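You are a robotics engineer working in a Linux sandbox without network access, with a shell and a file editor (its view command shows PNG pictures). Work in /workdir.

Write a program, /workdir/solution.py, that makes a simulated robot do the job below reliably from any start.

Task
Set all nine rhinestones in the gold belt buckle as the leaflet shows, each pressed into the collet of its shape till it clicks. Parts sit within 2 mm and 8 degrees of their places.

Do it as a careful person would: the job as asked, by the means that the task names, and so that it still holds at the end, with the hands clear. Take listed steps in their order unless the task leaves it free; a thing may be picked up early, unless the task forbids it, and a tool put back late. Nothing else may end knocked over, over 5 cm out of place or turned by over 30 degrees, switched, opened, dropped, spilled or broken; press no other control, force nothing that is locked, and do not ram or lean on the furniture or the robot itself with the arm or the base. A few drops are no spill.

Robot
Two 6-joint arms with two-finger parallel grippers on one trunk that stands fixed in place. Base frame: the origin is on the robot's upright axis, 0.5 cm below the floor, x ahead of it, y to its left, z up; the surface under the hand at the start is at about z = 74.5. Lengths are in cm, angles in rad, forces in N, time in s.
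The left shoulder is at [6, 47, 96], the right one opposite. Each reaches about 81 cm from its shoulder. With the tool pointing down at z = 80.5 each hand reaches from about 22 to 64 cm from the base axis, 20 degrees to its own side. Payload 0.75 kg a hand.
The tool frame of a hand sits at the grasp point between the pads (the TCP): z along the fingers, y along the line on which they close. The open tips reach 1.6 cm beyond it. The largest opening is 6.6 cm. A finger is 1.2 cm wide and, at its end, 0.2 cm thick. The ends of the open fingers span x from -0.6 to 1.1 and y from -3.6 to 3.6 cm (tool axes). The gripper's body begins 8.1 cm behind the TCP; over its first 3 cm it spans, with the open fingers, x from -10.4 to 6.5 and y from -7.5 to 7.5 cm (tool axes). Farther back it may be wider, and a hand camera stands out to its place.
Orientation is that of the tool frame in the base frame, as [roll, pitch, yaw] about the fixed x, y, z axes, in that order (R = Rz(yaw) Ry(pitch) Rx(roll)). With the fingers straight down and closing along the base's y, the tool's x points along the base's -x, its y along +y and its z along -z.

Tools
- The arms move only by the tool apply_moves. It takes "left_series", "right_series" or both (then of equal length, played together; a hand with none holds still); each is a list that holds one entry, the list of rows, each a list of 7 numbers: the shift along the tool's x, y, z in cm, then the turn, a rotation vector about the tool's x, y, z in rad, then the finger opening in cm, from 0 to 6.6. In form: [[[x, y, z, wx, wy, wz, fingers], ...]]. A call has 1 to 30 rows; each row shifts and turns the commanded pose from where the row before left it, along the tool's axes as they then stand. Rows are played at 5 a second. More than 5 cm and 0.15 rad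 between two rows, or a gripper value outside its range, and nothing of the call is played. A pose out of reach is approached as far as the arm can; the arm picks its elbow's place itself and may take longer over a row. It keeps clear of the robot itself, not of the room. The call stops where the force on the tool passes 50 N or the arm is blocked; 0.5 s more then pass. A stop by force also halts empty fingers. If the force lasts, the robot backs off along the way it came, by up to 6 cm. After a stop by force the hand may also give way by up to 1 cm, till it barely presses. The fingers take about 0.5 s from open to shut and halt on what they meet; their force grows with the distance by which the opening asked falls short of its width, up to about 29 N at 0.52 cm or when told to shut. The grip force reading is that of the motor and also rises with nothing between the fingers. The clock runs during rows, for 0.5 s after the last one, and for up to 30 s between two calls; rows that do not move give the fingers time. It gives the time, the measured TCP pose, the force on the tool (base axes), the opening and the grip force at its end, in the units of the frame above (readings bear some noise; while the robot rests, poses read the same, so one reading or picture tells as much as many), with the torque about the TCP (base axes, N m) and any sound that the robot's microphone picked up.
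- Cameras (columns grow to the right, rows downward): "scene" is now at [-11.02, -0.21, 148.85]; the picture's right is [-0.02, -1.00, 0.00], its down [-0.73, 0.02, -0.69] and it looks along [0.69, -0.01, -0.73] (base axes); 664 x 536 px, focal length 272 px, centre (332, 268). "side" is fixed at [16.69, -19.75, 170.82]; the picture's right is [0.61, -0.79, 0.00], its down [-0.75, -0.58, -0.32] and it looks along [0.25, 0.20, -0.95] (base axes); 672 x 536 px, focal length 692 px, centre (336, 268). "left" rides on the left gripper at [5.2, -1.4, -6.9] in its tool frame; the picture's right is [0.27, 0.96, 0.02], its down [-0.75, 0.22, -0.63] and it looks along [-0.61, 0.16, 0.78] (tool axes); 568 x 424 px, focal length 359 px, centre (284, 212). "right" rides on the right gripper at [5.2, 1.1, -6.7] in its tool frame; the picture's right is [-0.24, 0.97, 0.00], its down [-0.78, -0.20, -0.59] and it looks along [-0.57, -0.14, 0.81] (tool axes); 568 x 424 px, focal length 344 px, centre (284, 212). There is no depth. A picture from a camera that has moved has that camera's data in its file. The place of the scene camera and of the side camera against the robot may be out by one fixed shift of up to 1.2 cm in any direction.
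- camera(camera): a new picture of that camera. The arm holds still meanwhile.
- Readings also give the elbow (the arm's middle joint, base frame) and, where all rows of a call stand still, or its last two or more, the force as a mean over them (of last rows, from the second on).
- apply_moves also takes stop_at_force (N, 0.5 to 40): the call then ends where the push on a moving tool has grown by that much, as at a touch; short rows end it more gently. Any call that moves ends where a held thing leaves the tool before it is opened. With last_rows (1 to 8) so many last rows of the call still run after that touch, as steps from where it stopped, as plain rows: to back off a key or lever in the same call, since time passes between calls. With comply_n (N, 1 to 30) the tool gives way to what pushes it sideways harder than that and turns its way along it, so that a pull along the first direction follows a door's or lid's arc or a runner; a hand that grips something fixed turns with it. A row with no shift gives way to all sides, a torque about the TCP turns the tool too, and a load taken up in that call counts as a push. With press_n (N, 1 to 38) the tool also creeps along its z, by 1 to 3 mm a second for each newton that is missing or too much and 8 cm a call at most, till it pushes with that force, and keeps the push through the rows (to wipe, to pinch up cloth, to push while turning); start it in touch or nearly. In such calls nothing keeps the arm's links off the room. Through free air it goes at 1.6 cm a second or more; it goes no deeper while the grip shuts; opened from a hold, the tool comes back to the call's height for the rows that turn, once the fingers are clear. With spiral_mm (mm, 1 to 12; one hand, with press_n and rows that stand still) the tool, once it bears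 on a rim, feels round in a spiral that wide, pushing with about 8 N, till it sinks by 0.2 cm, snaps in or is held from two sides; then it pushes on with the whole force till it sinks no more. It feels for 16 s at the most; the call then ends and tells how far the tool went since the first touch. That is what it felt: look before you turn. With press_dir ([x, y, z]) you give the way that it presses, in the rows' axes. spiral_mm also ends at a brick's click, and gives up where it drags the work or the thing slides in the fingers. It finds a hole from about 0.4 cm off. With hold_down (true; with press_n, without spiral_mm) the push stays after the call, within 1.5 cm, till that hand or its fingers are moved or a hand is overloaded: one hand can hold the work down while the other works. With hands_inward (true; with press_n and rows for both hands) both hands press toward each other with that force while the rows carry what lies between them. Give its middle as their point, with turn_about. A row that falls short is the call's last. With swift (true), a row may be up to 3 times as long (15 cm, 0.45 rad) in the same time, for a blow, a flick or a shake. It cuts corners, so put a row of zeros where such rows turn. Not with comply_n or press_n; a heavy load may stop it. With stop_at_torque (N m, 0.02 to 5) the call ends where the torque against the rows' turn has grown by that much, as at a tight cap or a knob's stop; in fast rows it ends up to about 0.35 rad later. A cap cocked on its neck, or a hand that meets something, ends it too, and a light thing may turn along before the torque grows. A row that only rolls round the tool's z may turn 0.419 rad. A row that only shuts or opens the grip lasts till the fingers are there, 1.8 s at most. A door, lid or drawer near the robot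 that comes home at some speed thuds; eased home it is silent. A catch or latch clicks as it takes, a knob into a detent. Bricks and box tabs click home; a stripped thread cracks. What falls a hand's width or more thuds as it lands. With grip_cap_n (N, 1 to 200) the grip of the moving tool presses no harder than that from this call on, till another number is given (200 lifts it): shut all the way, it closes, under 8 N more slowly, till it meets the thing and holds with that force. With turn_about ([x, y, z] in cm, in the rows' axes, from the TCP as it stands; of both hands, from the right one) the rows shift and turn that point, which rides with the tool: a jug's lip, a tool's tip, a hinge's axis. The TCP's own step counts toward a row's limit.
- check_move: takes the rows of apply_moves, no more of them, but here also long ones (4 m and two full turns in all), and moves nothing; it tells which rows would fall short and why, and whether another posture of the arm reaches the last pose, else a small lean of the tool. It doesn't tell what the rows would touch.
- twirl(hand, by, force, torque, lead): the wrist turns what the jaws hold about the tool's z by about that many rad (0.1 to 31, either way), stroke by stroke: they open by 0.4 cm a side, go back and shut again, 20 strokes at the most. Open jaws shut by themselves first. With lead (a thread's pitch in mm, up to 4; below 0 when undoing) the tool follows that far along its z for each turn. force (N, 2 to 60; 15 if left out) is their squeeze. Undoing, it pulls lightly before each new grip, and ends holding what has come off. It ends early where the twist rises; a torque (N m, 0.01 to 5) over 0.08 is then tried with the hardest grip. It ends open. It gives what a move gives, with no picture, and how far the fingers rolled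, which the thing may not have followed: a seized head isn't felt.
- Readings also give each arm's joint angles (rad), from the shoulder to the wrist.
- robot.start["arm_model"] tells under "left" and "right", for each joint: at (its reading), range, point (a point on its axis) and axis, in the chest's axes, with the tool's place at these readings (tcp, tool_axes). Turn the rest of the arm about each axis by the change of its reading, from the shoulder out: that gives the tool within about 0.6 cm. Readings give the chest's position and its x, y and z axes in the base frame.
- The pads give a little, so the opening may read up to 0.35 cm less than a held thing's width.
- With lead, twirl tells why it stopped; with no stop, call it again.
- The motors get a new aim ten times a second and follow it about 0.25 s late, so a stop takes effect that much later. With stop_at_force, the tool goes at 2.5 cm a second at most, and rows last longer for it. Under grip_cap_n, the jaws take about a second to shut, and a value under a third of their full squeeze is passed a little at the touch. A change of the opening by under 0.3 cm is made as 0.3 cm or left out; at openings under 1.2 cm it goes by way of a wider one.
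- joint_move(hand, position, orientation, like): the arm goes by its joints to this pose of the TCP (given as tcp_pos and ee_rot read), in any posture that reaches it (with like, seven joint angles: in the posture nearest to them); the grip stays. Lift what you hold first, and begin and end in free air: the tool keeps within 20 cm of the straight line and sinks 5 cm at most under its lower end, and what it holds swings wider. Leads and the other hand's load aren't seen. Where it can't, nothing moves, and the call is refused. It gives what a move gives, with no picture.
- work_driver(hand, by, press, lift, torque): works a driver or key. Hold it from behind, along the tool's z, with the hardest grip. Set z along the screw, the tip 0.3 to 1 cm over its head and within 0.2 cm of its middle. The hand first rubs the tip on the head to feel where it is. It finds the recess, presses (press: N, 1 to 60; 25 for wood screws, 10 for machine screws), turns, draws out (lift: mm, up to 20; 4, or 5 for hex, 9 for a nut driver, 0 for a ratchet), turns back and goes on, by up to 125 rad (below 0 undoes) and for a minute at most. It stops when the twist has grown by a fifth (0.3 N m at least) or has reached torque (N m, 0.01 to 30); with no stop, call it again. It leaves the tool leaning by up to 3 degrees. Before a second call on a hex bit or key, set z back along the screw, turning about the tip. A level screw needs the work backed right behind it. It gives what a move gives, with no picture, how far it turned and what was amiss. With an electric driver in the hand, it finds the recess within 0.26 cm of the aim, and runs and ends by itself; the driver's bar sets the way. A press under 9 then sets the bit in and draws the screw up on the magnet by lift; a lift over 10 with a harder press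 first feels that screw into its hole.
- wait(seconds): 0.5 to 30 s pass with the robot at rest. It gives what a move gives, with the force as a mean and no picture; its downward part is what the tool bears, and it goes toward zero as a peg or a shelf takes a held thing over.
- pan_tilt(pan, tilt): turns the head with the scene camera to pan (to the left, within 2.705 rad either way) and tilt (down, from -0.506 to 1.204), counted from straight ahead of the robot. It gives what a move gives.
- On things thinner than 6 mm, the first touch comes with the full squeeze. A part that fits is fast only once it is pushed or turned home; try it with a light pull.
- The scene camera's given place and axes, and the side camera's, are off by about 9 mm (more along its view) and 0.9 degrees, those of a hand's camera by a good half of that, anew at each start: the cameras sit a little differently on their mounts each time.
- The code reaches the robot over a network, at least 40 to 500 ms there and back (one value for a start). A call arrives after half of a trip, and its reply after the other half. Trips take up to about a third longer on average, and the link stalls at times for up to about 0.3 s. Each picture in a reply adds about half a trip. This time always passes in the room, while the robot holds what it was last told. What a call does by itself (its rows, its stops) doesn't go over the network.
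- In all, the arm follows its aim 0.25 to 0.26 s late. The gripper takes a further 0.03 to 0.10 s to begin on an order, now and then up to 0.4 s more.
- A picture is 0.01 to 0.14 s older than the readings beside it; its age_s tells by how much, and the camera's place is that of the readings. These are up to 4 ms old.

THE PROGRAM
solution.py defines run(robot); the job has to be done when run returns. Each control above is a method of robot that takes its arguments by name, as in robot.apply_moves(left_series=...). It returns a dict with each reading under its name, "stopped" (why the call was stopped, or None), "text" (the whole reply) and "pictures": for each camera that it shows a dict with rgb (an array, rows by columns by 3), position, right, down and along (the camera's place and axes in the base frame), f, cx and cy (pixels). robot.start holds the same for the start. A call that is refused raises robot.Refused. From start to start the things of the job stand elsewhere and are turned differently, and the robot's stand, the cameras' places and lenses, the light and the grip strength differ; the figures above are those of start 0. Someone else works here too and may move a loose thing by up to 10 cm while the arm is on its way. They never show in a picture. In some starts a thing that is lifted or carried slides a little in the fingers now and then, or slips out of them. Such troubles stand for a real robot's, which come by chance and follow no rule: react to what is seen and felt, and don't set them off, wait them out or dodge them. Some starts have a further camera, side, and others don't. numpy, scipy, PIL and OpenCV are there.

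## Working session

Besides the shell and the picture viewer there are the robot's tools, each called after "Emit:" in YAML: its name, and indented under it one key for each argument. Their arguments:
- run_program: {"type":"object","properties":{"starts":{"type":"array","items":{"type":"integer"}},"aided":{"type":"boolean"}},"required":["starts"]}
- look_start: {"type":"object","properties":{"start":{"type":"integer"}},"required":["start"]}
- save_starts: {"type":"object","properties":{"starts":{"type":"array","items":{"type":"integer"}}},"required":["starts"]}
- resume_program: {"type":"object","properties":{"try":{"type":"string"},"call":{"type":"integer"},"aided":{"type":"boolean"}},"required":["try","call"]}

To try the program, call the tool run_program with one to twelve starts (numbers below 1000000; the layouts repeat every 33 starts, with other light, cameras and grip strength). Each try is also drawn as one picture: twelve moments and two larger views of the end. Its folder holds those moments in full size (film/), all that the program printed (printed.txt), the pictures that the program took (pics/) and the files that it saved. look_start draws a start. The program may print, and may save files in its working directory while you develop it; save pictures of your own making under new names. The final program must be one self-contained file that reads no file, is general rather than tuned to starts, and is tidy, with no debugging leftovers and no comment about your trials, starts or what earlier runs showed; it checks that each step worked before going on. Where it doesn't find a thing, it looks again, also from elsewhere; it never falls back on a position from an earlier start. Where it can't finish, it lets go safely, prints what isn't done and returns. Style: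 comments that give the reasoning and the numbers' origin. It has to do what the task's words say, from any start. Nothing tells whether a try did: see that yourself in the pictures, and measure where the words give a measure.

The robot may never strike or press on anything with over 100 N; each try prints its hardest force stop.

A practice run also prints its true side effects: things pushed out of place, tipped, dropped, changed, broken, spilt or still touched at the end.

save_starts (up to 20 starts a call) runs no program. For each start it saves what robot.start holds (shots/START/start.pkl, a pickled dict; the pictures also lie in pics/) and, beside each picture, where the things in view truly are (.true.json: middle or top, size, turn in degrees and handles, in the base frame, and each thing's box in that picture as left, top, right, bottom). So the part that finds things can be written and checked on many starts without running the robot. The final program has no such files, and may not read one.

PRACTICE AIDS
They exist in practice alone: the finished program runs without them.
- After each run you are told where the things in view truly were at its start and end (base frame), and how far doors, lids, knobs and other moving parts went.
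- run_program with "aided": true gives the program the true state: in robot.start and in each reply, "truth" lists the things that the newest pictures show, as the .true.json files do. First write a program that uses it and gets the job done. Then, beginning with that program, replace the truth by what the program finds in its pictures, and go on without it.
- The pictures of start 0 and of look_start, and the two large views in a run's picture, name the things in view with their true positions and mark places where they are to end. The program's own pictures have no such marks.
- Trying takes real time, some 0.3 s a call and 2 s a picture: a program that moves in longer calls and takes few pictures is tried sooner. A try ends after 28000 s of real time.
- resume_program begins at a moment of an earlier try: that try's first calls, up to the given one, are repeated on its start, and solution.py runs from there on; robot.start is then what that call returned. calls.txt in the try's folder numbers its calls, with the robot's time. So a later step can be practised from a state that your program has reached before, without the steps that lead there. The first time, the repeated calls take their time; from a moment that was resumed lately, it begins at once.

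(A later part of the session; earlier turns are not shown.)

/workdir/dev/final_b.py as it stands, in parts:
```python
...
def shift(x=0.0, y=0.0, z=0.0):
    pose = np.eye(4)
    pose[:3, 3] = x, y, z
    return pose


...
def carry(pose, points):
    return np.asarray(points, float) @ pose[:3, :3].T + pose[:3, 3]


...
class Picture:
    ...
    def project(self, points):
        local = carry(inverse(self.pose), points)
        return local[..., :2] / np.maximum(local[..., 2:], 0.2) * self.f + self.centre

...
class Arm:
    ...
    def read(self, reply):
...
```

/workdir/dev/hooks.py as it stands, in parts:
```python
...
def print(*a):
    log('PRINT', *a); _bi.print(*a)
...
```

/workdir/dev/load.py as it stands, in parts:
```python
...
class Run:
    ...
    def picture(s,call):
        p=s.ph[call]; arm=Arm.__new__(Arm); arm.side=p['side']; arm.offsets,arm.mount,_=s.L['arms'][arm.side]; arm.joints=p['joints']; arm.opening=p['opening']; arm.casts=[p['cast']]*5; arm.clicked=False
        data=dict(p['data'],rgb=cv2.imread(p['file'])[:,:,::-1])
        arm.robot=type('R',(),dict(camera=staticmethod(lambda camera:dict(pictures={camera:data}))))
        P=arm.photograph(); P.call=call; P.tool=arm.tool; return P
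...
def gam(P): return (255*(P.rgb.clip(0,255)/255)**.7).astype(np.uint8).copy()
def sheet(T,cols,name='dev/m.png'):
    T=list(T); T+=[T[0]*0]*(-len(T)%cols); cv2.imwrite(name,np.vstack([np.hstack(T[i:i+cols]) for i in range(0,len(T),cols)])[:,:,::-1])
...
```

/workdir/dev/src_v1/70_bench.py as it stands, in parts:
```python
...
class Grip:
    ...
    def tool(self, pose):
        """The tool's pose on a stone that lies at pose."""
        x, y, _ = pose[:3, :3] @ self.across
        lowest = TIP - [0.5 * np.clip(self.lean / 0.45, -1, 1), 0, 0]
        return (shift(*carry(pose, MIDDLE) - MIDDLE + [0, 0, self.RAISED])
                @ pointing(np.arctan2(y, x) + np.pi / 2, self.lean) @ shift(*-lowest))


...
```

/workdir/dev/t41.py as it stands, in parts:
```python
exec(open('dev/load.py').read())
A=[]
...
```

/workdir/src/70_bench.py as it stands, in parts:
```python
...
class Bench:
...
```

```bash
cd /workdir && grep -n "already\|CLICK\|FACE" runs/032_start24/log.txt; awk '/advance square green/{p=1} /advance pointed/{p=0} p' runs/032_start24/log.txt | grep -v "TEXT\|refit\|  TRUE\|noted" | cut -c1-230 | head -150
```

```text
866:[1040] CLICK square green (-3.519, 0)
1080:[1190] CLICK square green (3.519, 0)
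1157:[1233] CLICK pointed purple (6.5625, 0)
1239:[1284] CLICK pointed purple (-6.5625, 0)
1326:[1330] CLICK round pink (-1.997, -3.233)
1403:[1374] CLICK round pink (-1.997, 3.233)
1479:[1417] CLICK round pink (1.997, -3.233)
1562:[1464] CLICK round pink (1.997, 3.233)
[765] == advance square green [ 38.573 -12.074  74.473] t 1897.0
[769] lying square green 0.557 0.366 177.64
[769] measure square green [ 38.66 -12.04  74.51] tilt 0.0 misfit 0.366 | err [-0.04 -0.84  0.21] -0.5 true tilt 180
[769] direct 0.234 right (-3.519, 0) lean 0.0
[772]   settle 0 [ 0.076 -0.001  0.121] [ 1. -0. -2.  1. -1. -7.] 0.64
[773] before square green [ 38.55 -11.99  74.5 ] tilt 0.0 misfit 0.234 | err [-0.15 -0.79  0.2 ] -0.3 true tilt 180
[774]   settle 0 [0.104 0.032 0.114] [ 1. -0. -2.  1. -1. -7.] 0.94
[775]   settle 1 [-0.058 -0.028  0.024] [ 1.  0.  1.  4. -4. -2.] 1.34
[776] gripped 1.61 1.693 0.945 [-0.056  0.024 -0.   ] [-2.3  -2.84  1.46] [ 0.808  0.706  1.547  0.098  0.851 -2.628]
[779]   settle 0 [ 0.02  -0.065  0.203] [ 1. -0. -2.  1. -1. -7.] 0.67
[780]   settle 1 [0.043 0.078 0.091] [-0.  3. -2.  6. -5. -2.] 0.92
[781] held square green [ 51.17 -12.45  78.12] tilt 0.3 misfit 0.487 | err [12.47 -1.25  3.82] -34.6 true tilt 180
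[781]   moved in hand [ 0.02  -0.043 -0.038 -0.001 -0.001  0.001]
[781] fit_buckle 75 0.214 [-0.008  0.009 -0.038  0.     0.001  0.004]
[782]   settle 0 [ 0.069 -0.012 -0.013] [-0.  3. -2.  6. -5. -2.] 0.51
[783]   settle 1 [-0.007  0.051  0.09 ] [ 0.  4. -5.  7. -2. -1.] 0.76
[784]   touch [0.057 0.055 0.007] 1.55
[784] landed [0.057 0.055 0.007] [-4.97 -3.96  1.55]
[787] == advance square green [ 51.197 -12.508  77.018] t 1940.5
[791] fit_buckle 129 0.193 [ 0.025  0.004 -0.003 -0.002  0.001 -0.   ]
[791] seated square green [ 51.22 -12.54  77.23] tilt 0.0 misfit 0.76 | err [12.52 -1.34  2.93] -34.8 true tilt 180
[791] in collet -0.066 0.068 0.16 -0.006 0.76
[791] pressing right 0.188 14.324
[794]   settle 0 [0.108 0.009 0.074] [ 0.  4. -5.  7. -2. -1.] 0.27
[795] fit_buckle 108 0.228 [ 0.039  0.012 -0.045 -0.     0.003  0.001]
[796]   settle 0 [0.05  0.016 0.086] [ 0.  4. -5.  7. -2. -1.] 0.61
[797]   settle 1 [0.008 0.008 0.   ] [ 0.  4. -3.  7. -2. -0.] 0.61
[798]   touch [-0.003  0.034 -0.098] 0.68
[799]   press 5 [0.4  0.24 2.44] [ 0.055  0.055 -0.196]
[800]   press 8 [ 4.7   1.85 10.47] [ 0.075  0.075 -0.25 ]
[801]   press 11 [ 0.88  0.82 11.31] [ 0.055  0.075 -0.259]
[802]   press 14 [ 1.62  0.38 14.48] [ 0.039  0.068 -0.269]
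[803]   press 17 [ 4.19  1.79 18.37] [ 0.054  0.075 -0.279]
[804]   press 20 [ 0.84 -0.37 21.23] [ 0.039  0.062 -0.287]
[805]   press 23 [ 3.48  1.57 25.24] [ 0.054  0.067 -0.297]
[806]   press 26 [ 5.89  2.74 29.04] [ 0.073  0.076 -0.34 ]
[807]   press 29 [ 1.82  0.7  30.82] [ 0.058  0.064 -0.341]
[808]   press 32 [ 7.11  3.53 35.9 ] [ 0.052  0.057 -0.349]
[809]   press 34 [ 3.59  1.48 36.17] [ 0.062  0.061 -0.358]
[810]   press 36 [ 7.41  3.48 40.69] [ 0.077  0.07  -0.373]
[811]   press 38 [ 1.12  0.62 36.87] [ 0.056  0.045 -0.371]
[812]   press 40 [ 1.54  1.1  39.03] [ 0.061  0.043 -0.378]
[813]   press 42 [ 4.31  2.34 43.01] [ 0.071  0.042 -0.388]
[816] PRINT Setback: the square green stone didn't click
[816] == advance square green [ 51.22  -12.542  77.172] t 1984.8
[820] fit_buckle 169 0.134 [ 0.019  0.03   0.028 -0.001  0.002 -0.002]
[820] seated square green [ 51.19 -12.58  77.18] tilt 0.0 misfit 0.796 | err [12.49 -1.38  2.88] -34.9 true tilt 180
[820] in collet -0.079 0.003 0.108 -0.005 0.796
[820] pressing right 0.188 14.324
[822]   settle 0 [-0.015  0.043 -0.   ] [ 0.  4. -3.  7. -2. -0.] 0.49
[823] fit_buckle 61 0.163 [-0.    -0.014 -0.059  0.001 -0.     0.002]
[824]   settle 0 [-0.045  0.027  0.01 ] [ 0.  4. -3.  7. -2. -0.] 0.72
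[825]   settle 1 [-0.016  0.014 -0.064] [ 1.  4. -3.  4. -3. -0.] 0.41
[826]   touch [-0.002  0.044 -0.132] 0.73
[827]   press 5 [-2.02 -1.88  3.39] [ 0.012  0.067 -0.218]
[828]   press 8 [-0.33 -0.81  6.54] [-0.025  0.067 -0.235]
[829]   press 11 [ 1.83  1.99 13.79] [ 0.004  0.047 -0.266]
[830]   press 14 [ 1.95  0.6  14.6 ] [-0.009  0.053 -0.275]
[831]   press 17 [ 2.79  1.44 18.91] [-0.009  0.043 -0.285]
[832]   press 20 [ 3.29  2.62 23.09] [ 0.014  0.057 -0.296]
[833]   press 23 [-0.71 -1.63 24.21] [-0.006  0.047 -0.306]
[834]   press 26 [ 1.48  0.68 29.59] [ 0.004  0.047 -0.316]
[835]   press 29 [ 2.65  1.28 29.92] [ 0.013  0.096 -0.326]
[836]   press 32 [ 3.79  2.65 34.96] [ 0.027  0.1   -0.346]
[837]   press 34 [ 1.03  0.09 36.03] [ 0.004  0.087 -0.346]
[838]   press 36 [ 2.32  0.51 36.2 ] [ 0.013  0.096 -0.356]
[839]   press 38 [ 2.24  0.94 40.02] [ 0.007  0.085 -0.361]
[840]   press 40 [ 3.68  2.16 40.13] [ 0.016  0.085 -0.361]
[843] PRINT Setback: the right arm stopped: stopped in row 3 (right hand): the force on the tool passed its limit at 53 N (the readings are from after the stop); the commanded pose is now the measured one
[843] == advance square green [ 51.192 -12.581  77.12 ] t 2024.4
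[847] fit_buckle 133 0.182 [-0.028  0.022  0.017 -0.003  0.002 -0.003]
[847] seated square green [ 51.11 -12.72  77.25] tilt 0.0 misfit 0.622 | err [12.41 -1.52  2.95] -33.8 true tilt 180
[847] in collet 0.101 -0.053 0.179 0.015 0.622
[847] pressing right 0.188 14.324
[850]   settle 0 [-0.04  -0.036 -0.162] [ 1.  4. -3.  4. -3. -0.] 0.66
[851] fit_buckle 98 0.205 [ 0.009 -0.022 -0.042 -0.001  0.001 -0.002]
[852]   settle 0 [-0.034 -0.012 -0.047] [ 1.  4. -3.  4. -3. -0.] 1.0
[853]   touch [-0.037 -0.058 -0.185] 1.15
[854]   press 5 [-0.03 -0.42  4.79] [ 0.007 -0.057 -0.207]
[855]   press 8 [-0.5  -0.45  8.4 ] [ 0.01  -0.063 -0.225]
[856]   press 11 [ 0.28 -0.17 12.36] [ 0.017 -0.074 -0.236]
[857]   press 14 [-0.26 -0.59 15.86] [ 0.013 -0.075 -0.257]
[858]   press 17 [ 2.52  1.46 18.65] [ 0.022 -0.075 -0.268]
[859]   press 20 [ 2.36  1.48 22.34] [ 0.037 -0.072 -0.276]
[860]   press 23 [ 1.11  0.75 26.35] [ 0.026 -0.071 -0.286]
[861]   press 26 [ 3.18  2.03 27.84] [ 0.035 -0.081 -0.326]
[862]   press 29 [ 4.64  2.96 34.19] [ 0.048 -0.078 -0.344]
[863]   press 32 [ 2.79  1.5  37.46] [ 0.038 -0.077 -0.354]
[864]   press 34 [ 5.83  2.5  39.23] [ 0.034 -0.08  -0.366]
[865]   press 36 [ 3.38  1.4  41.32] [ 0.034 -0.08  -0.366]
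[866]   press 38 [ 3.24  1.31 45.41] [ 0.029 -0.088 -0.378]
[869] PRINT Setback: the square green stone didn't click
[869] == advance square green [ 51.114 -12.718  77.191] t 2063.7
[873] fit_buckle 151 0.156 [ 0.037 -0.016  0.023  0.     0.001  0.004]
[873] seated square green [ 51.07 -12.59  77.29] tilt 0.0 misfit 0.656 | err [12.37 -1.39  2.99] -35.7 true tilt 180
[873] in collet -0.056 -0.077 0.22 -0.02 0.656
[873] relay left [(np.float64(4.5), array([ 5.65,  0.92, -0.11, -0.04,  0.08,  0.88])), (np.float64(5.9), array([ 5.  ,  0.92,  0.16, -0.08,  0.17,  0.85])), (np.float64(4.3), array([ 2.51, -0.95,  0.09,  0.05,  0.21,  0.9 ])), (n
[873] relay right [(np.float64(0.2), array([ 6.05, -0.  , -0.  ,  0.  ,  0.1 ,  0.9 ])), (np.float64(0.2), array([4.43, 0.  , 0.  , 0.  , 0.1 , 0.9 ])), (np.float64(0.3), array([ 4.43, -0.13,  0.  , -0.01,  0.18,  0.89])), (np.flo
[876]   settle 0 [-0.026  0.017 -0.075] [ 1.  4. -3.  4. -3. -0.] 0.6
[877] before square green [ 51.09 -12.6   77.27] tilt 0.0 misfit 0.735 | err [12.39 -1.4   2.97] -35.1 true tilt 180
[878]   settle 0 [-0.077  0.123 -0.06 ] [ 1.  4. -3.  4. -3. -0.] 0.77
[879]   settle 1 [ 0.031 -0.146  0.064] [-2.  3. -3.  5. -1.  4.] 0.93
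[880]   settle 2 [ 0.073 -0.031 -0.045] [-1.  6. -6.  8. -2. -1.] 0.78
[881] gripped 1.61 1.727 1.026 [ 0.078 -0.012 -0.038] [-5.11 -3.85  0.63] [ 0.637  0.963  0.93   0.1    1.214 -2.222]
[882]   pulled [-0.006  0.098  0.445] [ 5.67  4.52 -1.54] 1.61
[883] fit_buckle 68 0.245 [-0.017  0.011 -0.044 -0.001 -0.001 -0.002]
[886]   settle 0 [ 0.067 -0.068 -0.08 ] [ 1.  4. -3.  4. -3. -0.] 0.98
[887]   touch [ 0.12 -0.02 -0.03] 2.62
[889] == advance square green [61.552 -4.188 74.473] t 2108.9
[894] lying square green 0.204 0.264 2.243
[894] measure square green [61.75 -4.05 74.18] tilt 0.0 misfit 0.204 | err [ 0.05 -0.95 -0.12] -0.6 true tilt 0
[894] direct 107.925 right (-3.519, 0) lean -42.0
[894] relay left [(np.float64(110.9), array([ 5.69,  0.95, -0.17, -0.29,  0.26,  0.9 ])), (np.float64(110.9), array([ 5.68,  0.95, -0.17, -0.29,  0.26,  0.9 ])), (np.float64(111.6), array([ 2.56, -0.95,  0.19,  0.31,  0.23,  0.9 ]
[894] relay right [(np.float64(2.2), array([ 1.12,  0.57, -0.14, -0.04,  0.18,  0.9 ])), (np.float64(2.3), array([ 1.12,  0.57, -0.16, -0.05,  0.17,  0.87])), (np.float64(4.4), array([ 0.25,  0.59,  0.1 , -0.  ,  0.23,  0.9 ])), (
[897]   settle 0 [-0.142 -0.045 -0.097] [ 1.  4. -3.  4. -3. -0.] 1.3
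[898]   settle 1 [-0.012  0.004 -0.057] [  1.   8. -12.   0.  -1.   8.] 1.67
[899] before square green [61.7  -4.01 74.19] tilt 0.0 misfit 0.162 | err [ 0.   -0.91 -0.11] -0.6 true tilt 0
[900]   settle 0 [ 0.153 -0.012  0.467] [  1.   8. -12.   0.  -1.   8.] 2.1
[901]   settle 1 [0.146 0.137 0.657] [  1.  15. -14.   8.  -1.   2.] 3.57
[902]   settle 2 [0.206 0.233 0.693] [  1.  23. -13.   3.  -2.   6.] 4.54
[903] PRINT Setback: a finger met something beside the stone
[903] == advance square green [61.703 -4.01  74.13 ] t 2144.6
[909] lying square green 0.323 0.184 4.004
[909] measure square green [61.73 -4.08 74.21] tilt 0.0 misfit 0.184 | err [ 0.03 -0.98 -0.09] -0.6 true tilt 0
[909] direct 113.446 right (-3.519, 0) lean -42.0
[909] relay left [(np.float64(110.8), array([ 5.69,  0.95, -0.17, -0.29,  0.26,  0.9 ])), (np.float64(111.0), array([ 5.69,  0.94, -0.18, -0.3 ,  0.25,  0.9 ])), (np.float64(111.5), array([ 2.56, -0.95,  0.19,  0.31,  0.23,  0.9 ]
[909] relay right [(np.float64(4.7), array([ 0.24,  0.57,  0.11, -0.01,  0.19,  0.85])), (np.float64(9.0), array([ 1.35,  0.52, -0.28,  0.01,  0.07,  0.87])), (np.float64(9.0), array([ 1.36,  0.51, -0.29,  0.01,  0.05,  0.89])), (
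[911]   settle 0 [ 0.106 -0.038 -0.017] [  1.   8. -12.   0.  -1.   8.] 1.21
[912]   settle 1 [-0.01  -0.01   0.046] [ 1.  4. -6.  5. -5.  2.] 1.93
[913] before square green [61.77 -4.08 74.18] tilt 0.0 misfit 0.776 | err [ 0.07 -0.98 -0.12] -0.5 true tilt 0
[914]   settle 0 [0.283 0.278 1.211] [ 1.  4. -6.  5. -5.  2.] 3.19
[915]   settle 1 [0.009 0.012 0.205] [ -0.  16.   2.   6. -10.   2.] 4.58
[916]   settle 2 [0.411 0.337 1.661] [ -1.  25. -19.  16.   6.  -4.] 5.0
[917] PRINT Setback: a finger met something beside the stone
[917] == advance square green [61.769 -4.076 74.123] t 2174.9
[921] lying square green 0.363 0.244 4.528
[921] measure square green [61.76 -4.09 74.19] tilt 0.0 misfit 0.244 | err [ 0.06 -0.99 -0.11] -1.0 true tilt 0
[921] direct 104.194 right (-3.519, 0) lean -42.0
[921] relay left [(np.float64(111.6), array([ 5.66,  0.95, -0.17, -0.3 ,  0.27,  0.9 ])), (np.float64(112.1), array([ 5.5 ,  0.95,  0.06, -0.31,  0.33,  0.9 ])), (np.float64(112.3), array([ 2.53, -0.95,  0.18,  0.31,  0.24,  0.9 ]
[921] relay right [(np.float64(9.0), array([ 1.34,  0.52, -0.28, -0.03,  0.07,  0.88])), (np.float64(9.0), array([ 1.35,  0.5 , -0.29, -0.04,  0.05,  0.89])), (np.float64(8.7), array([ 0.63,  0.57, -0.1 , -0.01,  0.15,  0.89])), (
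[924]   settle 0 [0.045 0.013 0.054] [ 1.  4. -6.  5. -5.  2.] 1.51
[925] before square green [61.72 -4.06 74.19] tilt 0.0 misfit 0.17 | err [ 0.02 -0.96 -0.11] -0.9 true tilt 0
[926]   settle 0 [-0.018  0.124  0.122] [ 1.  4. -6.  5. -5.  2.] 1.54
[927]   settle 1 [0.263 0.013 0.722] [  0.  11. -19.   1.  10.  -4.] 3.14
[928]   settle 2 [0.148 0.158 0.7  ] [  1.  19. -17.   8.   7.  -7.] 3.85
[929] PRINT Setback: a finger met something beside the stone
[931] fit_buckle 174 0.152 [-0.039 -0.035 -0.005  0.024 -0.007  0.002]
[931] inspect [ 0.024 -0.019  0.01  -0.003  0.001  0.   ]
[964] == advance square green [ 39.741 -13.523  74.109] t 2271.0
[970] lying square green 0.447 0.241 176.944
```

```bash
cd /workdir && grep -v "TEXT\|settle\|fit_buckle" runs/032_start24/log.txt | sed -n 1,14p | cut -c1-200; echo ...; awk '/^\[964\]/{p=1} /advance pointed/{p=0} p' runs/032_start24/log.txt | grep -v "TEXT\|refit\|  TRUE\|noted\|settle\|  press\|fit_buckle\|relay left\|moved in" | cut -c1-150; ls runs/032_start24/pics | grep png | awk -F_ '$1>1080 && $1<1160' | tr '\n' ' '
```

```text
[8] bench [ 51.545 -14.793  76.7  ] [14.318 -8.427 -2.7  ] -116.011
[10] calibrated 1 [ 51.153 -15.701  76.825] 1.0 [0.]
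[13] calibrated 2 [ 50.453 -15.735  76.324] 0.992 [0.01 0.01]
[15] calibrated 3 [ 50.37  -15.973  76.15 ] 0.995 [0.02 0.03 0.04]
[17] calibrated 4 [ 50.322 -15.992  76.19 ] 0.991 [0.03 0.03 0.04 0.03]
[22] calibrated 5 [ 50.306 -15.964  76.227] 0.991 [0.03 0.03 0.06 0.03 0.02]
[24] calibrated 6 [ 50.312 -15.967  76.187] 0.994 [0.03 0.04 0.05 0.03 0.03 0.06]
[26] calibrated 7 [ 50.314 -15.974  76.183] 0.993 [0.03 0.05 0.04 0.04 0.04 0.06 0.05]
[28] calibrated 8 [ 50.307 -15.971  76.158] 0.994 [0.03 0.05 0.04 0.04 0.04 0.06 0.05 0.03]
[31] calibrated 9 [ 50.319 -16.001  76.065] 0.994 [0.04 0.04 0.04 0.05 0.04 0.07 0.05 0.03 0.05]
[33] calibrated 10 [ 50.336 -16.022  76.   ] 0.992 [0.04 0.03 0.05 0.04 0.04 0.07 0.06 0.04 0.06 0.04]
[33] arm left [-0.001  0.111  0.019 -2.442 -2.265  0.108] [ 5.743 -1.495 -6.38 ]
[38] calibrated 11 [ 49.433 -16.631  76.063] 0.993 [0.04 0.04 0.05 0.04 0.04 0.07 0.06 0.04 0.06 0.04 0.01]
[41] calibrated 12 [ 50.027 -16.151  76.234] 0.996 [0.03 0.04 0.05 0.05 0.03 0.07 0.06 0.04 0.07 0.05 0.03 0.03]
...
[964] == advance square green [ 39.741 -13.523  74.109] t 2271.0
[970] lying square green 0.447 0.241 176.944
[970] measure square green [ 39.67 -13.49  74.1 ] tilt 176.9 misfit 0.241 | err [-0.03 -0.79 -0.2 ] -0.2 true tilt 180
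[970] relay right [(np.float64(14.4), array([4.9 , 0.68, 0.07, 0.01, 0.11, 0.89])), (np.float64(14.4), array([4.9 , 0.68, 0.07, 0.01, 0.11, 0.9 ])), (
[974] before square green [ 39.68 -13.53  74.09] tilt 176.9 misfit 0.187 | err [-0.02 -0.83 -0.21] -0.1 true tilt 180
[978] gripped 1.78 1.929 1.031 [0.05  0.049 0.048] [-2.76 -4.04  4.31] [ 0.98   1.061  1.017 -0.397  1.527 -0.557]
[982]   touch [-0.025  0.077 -0.039] 2.64
[984] == advance square green [ 39.479 -13.234  74.51 ] t 2322.5
[988] lying square green 1.44 0.311 88.406
[988] measure square green [ 39.53 -13.06  74.41] tilt 88.4 misfit 0.311 | err [-0.17 -0.36  0.11] 31.0 true tilt 180
[988] relay right [(np.float64(1.4), array([ 2.17,  0.49, -0.02,  0.  ,  0.1 ,  0.9 ])), (np.float64(1.4), array([ 2.18,  0.49, -0.03,  0.  ,  0.1 ,  
[992] before square green [ 39.47 -13.04  74.42] tilt 88.4 misfit 0.379 | err [-0.23 -0.34  0.12] 30.6 true tilt 180
[994] gripped 1.61 1.697 1.437 [ 0.11   0.094 -0.002] [-1.87 -1.09  1.33] [0.567 0.739 1.601 0.739 0.854 1.168]
[999]   touch [-0.004 -0.037 -0.055] 1.68
[1001] == advance square green [ 39.583 -13.454  74.544] t 2365.1
[1005] lying square green 0.287 0.211 4.139
[1005] measure square green [ 39.22 -13.23  74.22] tilt 0.0 misfit 0.211 | err [-0.48 -0.53 -0.08] 27.1 true tilt 180
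[1005] direct 0.234 right (-3.519, 0) lean 0.0
[1010] before square green [ 39.19 -13.17  74.21] tilt 0.0 misfit 0.218 | err [-0.51 -0.47 -0.09] 27.0 true tilt 180
[1012] gripped 1.61 1.693 0.945 [ 0.023 -0.073 -0.043] [-2.64 -3.12  1.55] [ 0.784  0.714  1.545  0.093  0.85  -1.19 ]
[1016] held square green [ 51.09 -12.67  78.09] tilt 0.3 misfit 0.461 | err [11.39  0.03  3.79] -13.3 true tilt 180
[1019]   touch [-0.056 -0.039 -0.085] 0.82
[1019] landed [-0.056 -0.039 -0.085] [-5.05 -4.29  0.82]
[1022] == advance square green [ 51.113 -12.673  76.927] t 2408.9
[1026] seated square green [ 51.19 -12.7   77.06] tilt 0.0 misfit 0.708 | err [11.49 -0.    2.76] -13.9 true tilt 180
[1026] in collet -0.0 0.067 -0.01 -0.007 0.708
[1026] pressing right 0.188 14.324
[1032]   touch [ 0.047  0.043 -0.068] 0.57
[1040] CLICK square green (-3.519, 0)
[1042] == advance square green [61.724 -4.063 74.127] t 2441.1
[1046] lying square green 0.287 0.241 5.337
[1046] measure square green [61.65 -4.05 74.22] tilt 0.0 misfit 0.241 | err [-0.05 -1.05 -0.08] -1.0 true tilt 0
[1046] direct 101.153 right (3.519, 0) lean -42.0
[1046] relay right [(np.float64(9.7), array([ 1.38,  0.51, -0.29,  0.05,  0.05,  0.85])), (np.float64(9.7), array([ 1.38,  0.5 , -0.3 ,  0.01,  0.05, 
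[1053] before square green [61.68 -4.   74.18] tilt 0.0 misfit 1.073 | err [-0.02 -1.   -0.12] -0.6 true tilt 0
[1057] PRINT Setback: a finger met something beside the stone
[1057] == advance square green [61.681 -4.    74.125] t 2477.9
[1064] lying square green 0.36 0.317 2.904
[1064] measure square green [61.7  -4.01 74.19] tilt 0.0 misfit 0.317 | err [-0.   -1.01 -0.11] -1.5 true tilt 0
[1064] direct 107.056 right (3.519, 0) lean -42.0
[1064] relay right [(np.float64(14.4), array([0.24, 0.51, 0.24, 0.04, 0.08, 0.9 ])), (np.float64(16.6), array([ 1.3 ,  0.59, -0.2 , -0.09,  0.08,  0.7
[1069] before square green [61.8  -4.06 74.18] tilt 0.0 misfit 0.701 | err [ 0.1  -1.06 -0.12] -1.7 true tilt 0
[1073] PRINT Setback: a finger met something beside the stone
[1076] inspect [-0.054 -0.001 -0.026 -0.002  0.002 -0.003]
[1076]   shows square green (-3.519, 0) 0 20
[1109] == advance square green [61.796 -4.06  74.122] t 2586.6
[1116] lying square green 0.215 0.163 3.204
[1116] measure square green [61.73 -4.21 74.19] tilt 0.0 misfit 0.163 | err [ 0.03 -1.01 -0.11] -0.4 true tilt 0
[1116] direct 105.526 right (3.519, 0) lean -42.0
[1116] relay right [(np.float64(16.6), array([ 1.34,  0.49, -0.29, -0.02,  0.05,  0.88])), (np.float64(16.6), array([ 1.34,  0.49, -0.29, -0.01,  0.05
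[1121] before square green [61.68 -4.09 74.18] tilt 0.0 misfit 0.826 | err [-0.02 -0.89 -0.12] -0.2 true tilt 0
[1125] PRINT Setback: a finger met something beside the stone
[1125] == advance square green [61.681 -4.092 74.12 ] t 2629.8
[1129] lying square green 0.248 0.229 1.871
[1129] measure square green [61.7  -4.15 74.2 ] tilt 0.0 misfit 0.229 | err [-0.   -0.95 -0.1 ] -0.3 true tilt 0
[1129] direct 108.694 right (3.519, 0) lean -42.0
[1129] relay right [(np.float64(16.5), array([ 0.31,  0.62, -0.03, -0.11,  0.25,  0.89])), (np.float64(16.4), array([0.76, 0.62, 0.07, 0.01, 0.46, 0.7
[1134] before square green [61.62 -4.16 74.18] tilt 0.0 misfit 0.147 | err [-0.08 -0.96 -0.12] -0.1 true tilt 0
[1137] gripped 1.96 2.107 0.58 [0.015 0.176 0.044] [0.92 0.66 0.99] [0.597 1.164 0.756 0.348 0.59  2.913]
[1144]   touch [-0.081  0.027  0.046] 3.34
[1146] == advance square green [ 39.521 -13.487  74.293] t 2691.9
[1152] lying square green 0.333 0.241 177.599
[1152] measure square green [ 39.65 -13.5   74.24] tilt 0.0 misfit 0.241 | err [-11.55  -1.8   -2.76] 39.0 true tilt 0
[1152] direct 0.234 right (3.519, 0) lean 0.0
[1157] before square green [ 39.61 -13.59  74.23] tilt 0.0 misfit 0.313 | err [-11.59  -1.89  -2.77] 39.2 true tilt 0
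[1159] gripped 1.61 1.693 0.945 [ 0.025 -0.031  0.065] [-2.47 -2.91  0.87] [0.762 0.707 1.554 0.089 0.847 1.94 ]
[1165] held square green [ 49.48 -19.5   78.08] tilt 0.1 misfit 0.399 | err [-1.72 -7.8   1.08] -0.4 true tilt 0
[1169]   touch [-0.008  0.036 -0.07 ] 0.69
[1169] landed [-0.008  0.036 -0.07 ] [-3.71 -2.92  0.69]
[1172] == advance square green [ 49.472 -19.427  76.941] t 2748.6
[1176] seated square green [ 49.51 -19.45  77.13] tilt 0.0 misfit 0.935 | err [-1.69 -7.75  0.13] -0.7 true tilt 0
[1176] in collet -0.011 -0.006 0.057 -0.007 0.935
[1176] pressing right 0.188 14.324
[1182]   touch [ 0.097  0.007 -0.054] 1.03
[1190] CLICK square green (3.519, 0)
[1194] inspect [-0.135  0.073  0.014 -0.004  0.003  0.001]
[1194]   shows square green (-3.519, 0) 0 20
[1194]   shows square green (3.519, 0) 0 20
1091_right.png 1093_right.png 1097_right.png 1115_right.png 1117_right.png 1119_right.png 1124_right.png 1130_right.png 1138_right.png 1141_right.png 1146_right.png 1153_right.png 1156_right.png 
```

View /workdir/runs/032_start24/film.png

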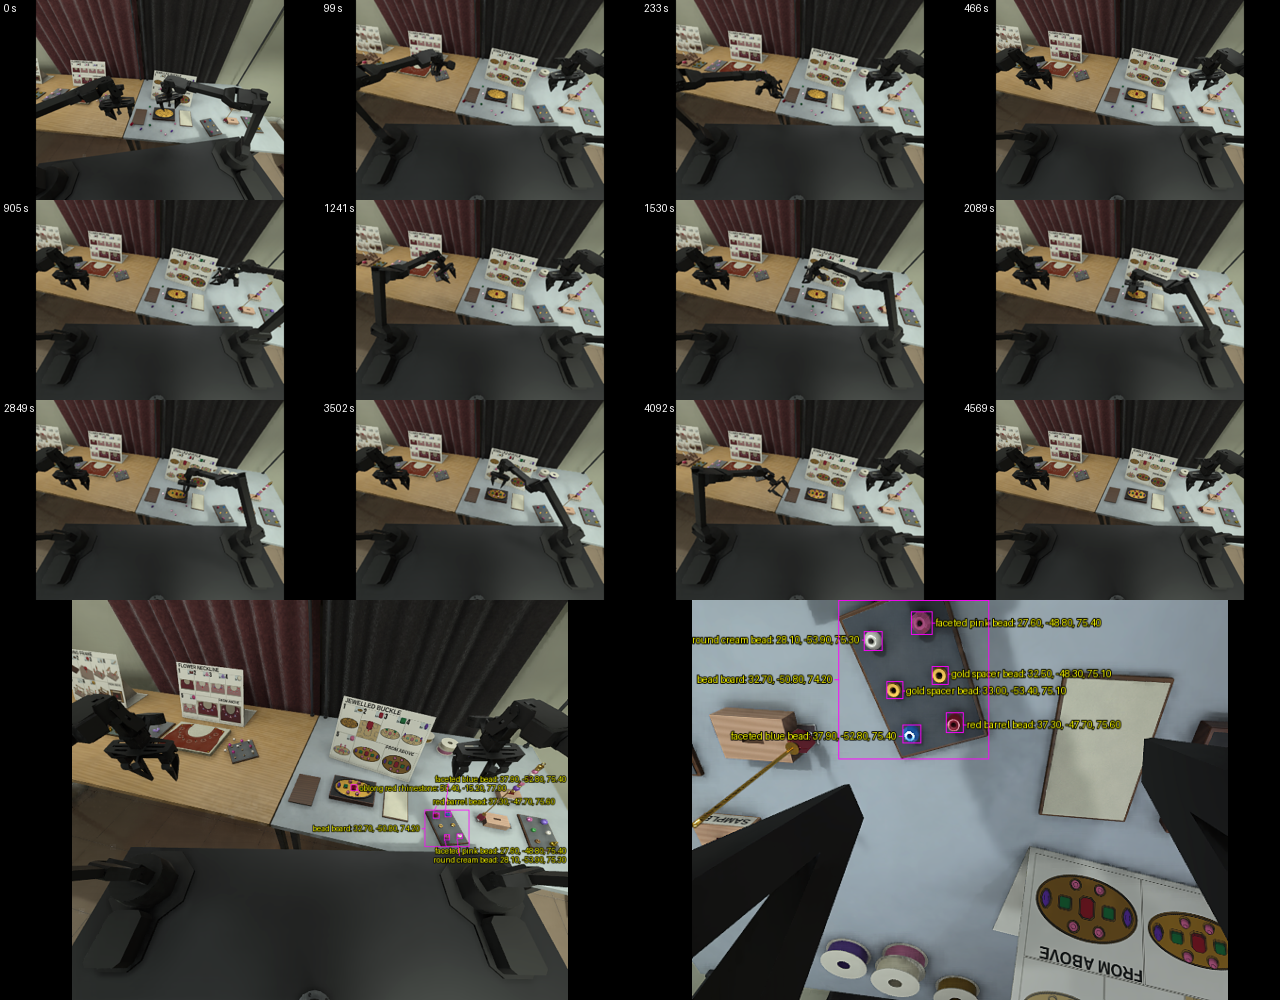

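```bash
cd /workdir && cat > dev/t42.py <<'E'
exec(open('dev/load.py').read())
R=Run('032_start24'); T=[]
B=Bench(R.buckle,shift(*R.buckle[:3,3])@R.leaflet); B.scale=R.scale
print(B.page, B.table)
for c in [c for c in R.ph if 889<c<930][:9]:
    P=R.picture(c); im=gam(P)
    q=P.project(carry(B.page,[[-22,0,0],[-10,0,0],[0,0,0],[10,0,0]]))
    cv2.polylines(im,[q.clip(-5000,5000).astype(np.int32)],False,(255,0,0),1)
    q=P.project(carry(B.page,[[-23,0,0],[-23,3,0],[-23,6,0]]))
    cv2.polylines(im,[q.clip(-5000,5000).astype(np.int32)],False,(255,255,0),1)
    cv2.putText(im,str(c),(4,20),0,.7,(0,255,0),2); T.append(im); print(c,P.tool[:3,3],P.tool[:3,2],R.ph[c]['joints'])
sheet(T,3)
for o in R.L['orders']:
    if 896<o[0]<904 or 912<o[0]<918: print(o[0],o[2][-1] if o[2].ndim>1 else o[2],o[3],o[4])
E
python3 dev/t42.py; grep -n "def strain" -A32 src/70_bench.py; grep -n "already\|inspect" runs/032_start24/log.txt | head -3
```

```text
[[ -0.439   0.307  -0.845  64.622]
 [ -0.899  -0.15    0.412 -24.469]
 [  0.      0.94    0.342  73.562]
 [  0.      0.      0.      1.   ]] 73.57326073412034
891 [59.377 -6.512 81.785] [ 0.42   0.102 -0.902] [ 0.69   1.093  0.622 -0.131  0.997 -2.57 ]
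894 [57.632 -8.21  79.352] [ 0.346  0.586 -0.733] [ 0.527  0.878  1.265  0.935  0.414 -1.12 ]
899 [61.22  -4.638 76.646] [ 0.346  0.432 -0.833] [0.592 1.179 0.671 0.332 0.701 2.508]
906 [60.292 -6.481 81.271] [ 0.367  0.347 -0.863] [0.603 1.017 0.818 0.196 0.747 2.383]
909 [55.68  -2.456 79.413] [ 0.678  0.003 -0.735] [ 0.872  1.07   0.866 -0.68   0.809  1.362]
913 [61.525 -4.472 77.148] [ 0.524  0.222 -0.823] [ 0.684  1.18   0.659 -0.156  0.698  0.853]
919 [60.65  -6.976 84.355] [ 0.261  0.43  -0.864] [0.549 1.028 0.689 0.374 0.924 2.01 ]
921 [56.014 -2.353 79.79 ] [ 0.718  0.037 -0.695] [ 0.871  1.043  0.936 -0.777  0.734  1.84 ]
925 [61.132 -4.383 76.722] [ 0.487  0.25  -0.837] [ 0.675  1.179  0.666 -0.079  0.699 -2.958]
897 [0.596 1.199 0.656 0.336 0.709 2.509] [0.591 1.177 0.676 0.342 0.704 2.495] [-6.3  -4.49  1.3 ]
898 [0.596 1.202 0.648 0.332 0.711 2.518] [0.592 1.179 0.671 0.332 0.701 2.508] [-6.29 -4.52  1.67]
900 [0.598 1.23  0.638 0.337 0.692 2.513] [0.592 1.2   0.66  0.334 0.687 2.507] [-7.77 -5.37  2.1 ]
901 [0.597 1.238 0.636 0.344 0.693 2.506] [0.591 1.2   0.656 0.347 0.689 2.495] [-9.9  -6.88  3.57]
902 [0.598 1.245 0.637 0.34  0.692 2.51 ] [0.594 1.199 0.659 0.336 0.679 2.504] [-11.52  -7.99   4.54]
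903 [0.564 1.066 0.853 0.527 0.561 2.35 ] [0.571 1.075 0.862 0.531 0.554 2.345] [ 6.68  4.32 -2.69]
914 [ 0.688  1.231  0.631 -0.154  0.681  0.848] [ 0.683  1.199  0.635 -0.154  0.686  0.851] [-8.72 -7.64  3.19]
915 [ 0.687  1.243  0.639 -0.153  0.676  0.849] [ 0.684  1.2    0.667 -0.164  0.661  0.858] [-9.44 -7.88  4.58]
916 [ 0.686  1.251  0.618 -0.143  0.692  0.843] [ 0.681  1.194  0.631 -0.145  0.689  0.842] [-12.26  -9.97   5.  ]
917 [ 0.657  1.053  0.859 -0.081  0.516  0.841] [ 0.664  1.069  0.855 -0.079  0.519  0.839] [ 6.09  5.22 -2.12]
207:def strain(bench, arm, tool, opening, but):
208-    """The cost of working at a tool pose: it grows within 0.15 rad of a
209-    joint's end and within 0.6 cm of anything, and steeply beyond."""
210-    room = leeway(arm.solve(tool))
211-    if room > -0.05:
212-        room = min(room, leeway(arm.solve(arm.over(tool, HOVER))) + 0.03)
213-    if room <= -0.05:
214-        return 100 - 100 * room
215-    gap = bench.clearance(tool, opening, but)
216-    return (np.interp(room, [-0.05, 0, 0.15], [21, 0.9, 0])
217-            + np.interp(gap, [-2, -0.15, 0, 0.12, 0.25, 0.6], [200, 14, 2.6, 1, 0.3, 0]))
218-
219-
220-def low_corner(turn, full=0.44):
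221-    """The point of the fingers' end that leads the way down: its lower corner once
222-    the end slopes by full, else a point between that and its middle."""
223-    return TIP - [0.475 * np.clip(turn[2, 0] / full, -1, 1), 0, 0]
224-
225-
226-class Grip:
227-    """The hand on a stone that lies at pose, turned as pointing() tells. The fingers' ends are
228-    along from the stone's middle and raised over the ground; open, they have spare room.
229-    depth tells how far the higher of the two ends reaches down from the stone's top."""
230-
231-    def __init__(self, bench, kind, pose, heading, lean, roll=0.0, along=0.0, raised=0.25, spare=0.9):
232-        turn, level = pointing(heading, lean, roll), about(2, heading)
233-        corners = carry(level.T @ pose, kind.corners * bench.scale)
234-        low, high = corners.min(0), corners.max(0)
235-        self.width = (high[1] - low[1]) / np.cos(roll)
236-        self.opening = self.width + spare
237-        x, y, z = (low + high) / 2
238-        # On the buckle the fingers stay over the collets' walls: shut on one, they would lift it all.
239-        lowest = max(low[2] + raised, (bench.centre[2] + WALL + 0.17) * bench.on_block(pose[:3, 3]))
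45:[63] inspect [ 0.025  0.003 -0.021 -0.001  0.002 -0.   ]
165:[199] inspect [ 0.011  0.018 -0.036 -0.005 -0.    -0.001]
221:[287] inspect [-0.044  0.032 -0.    -0.004  0.003  0.001]
```

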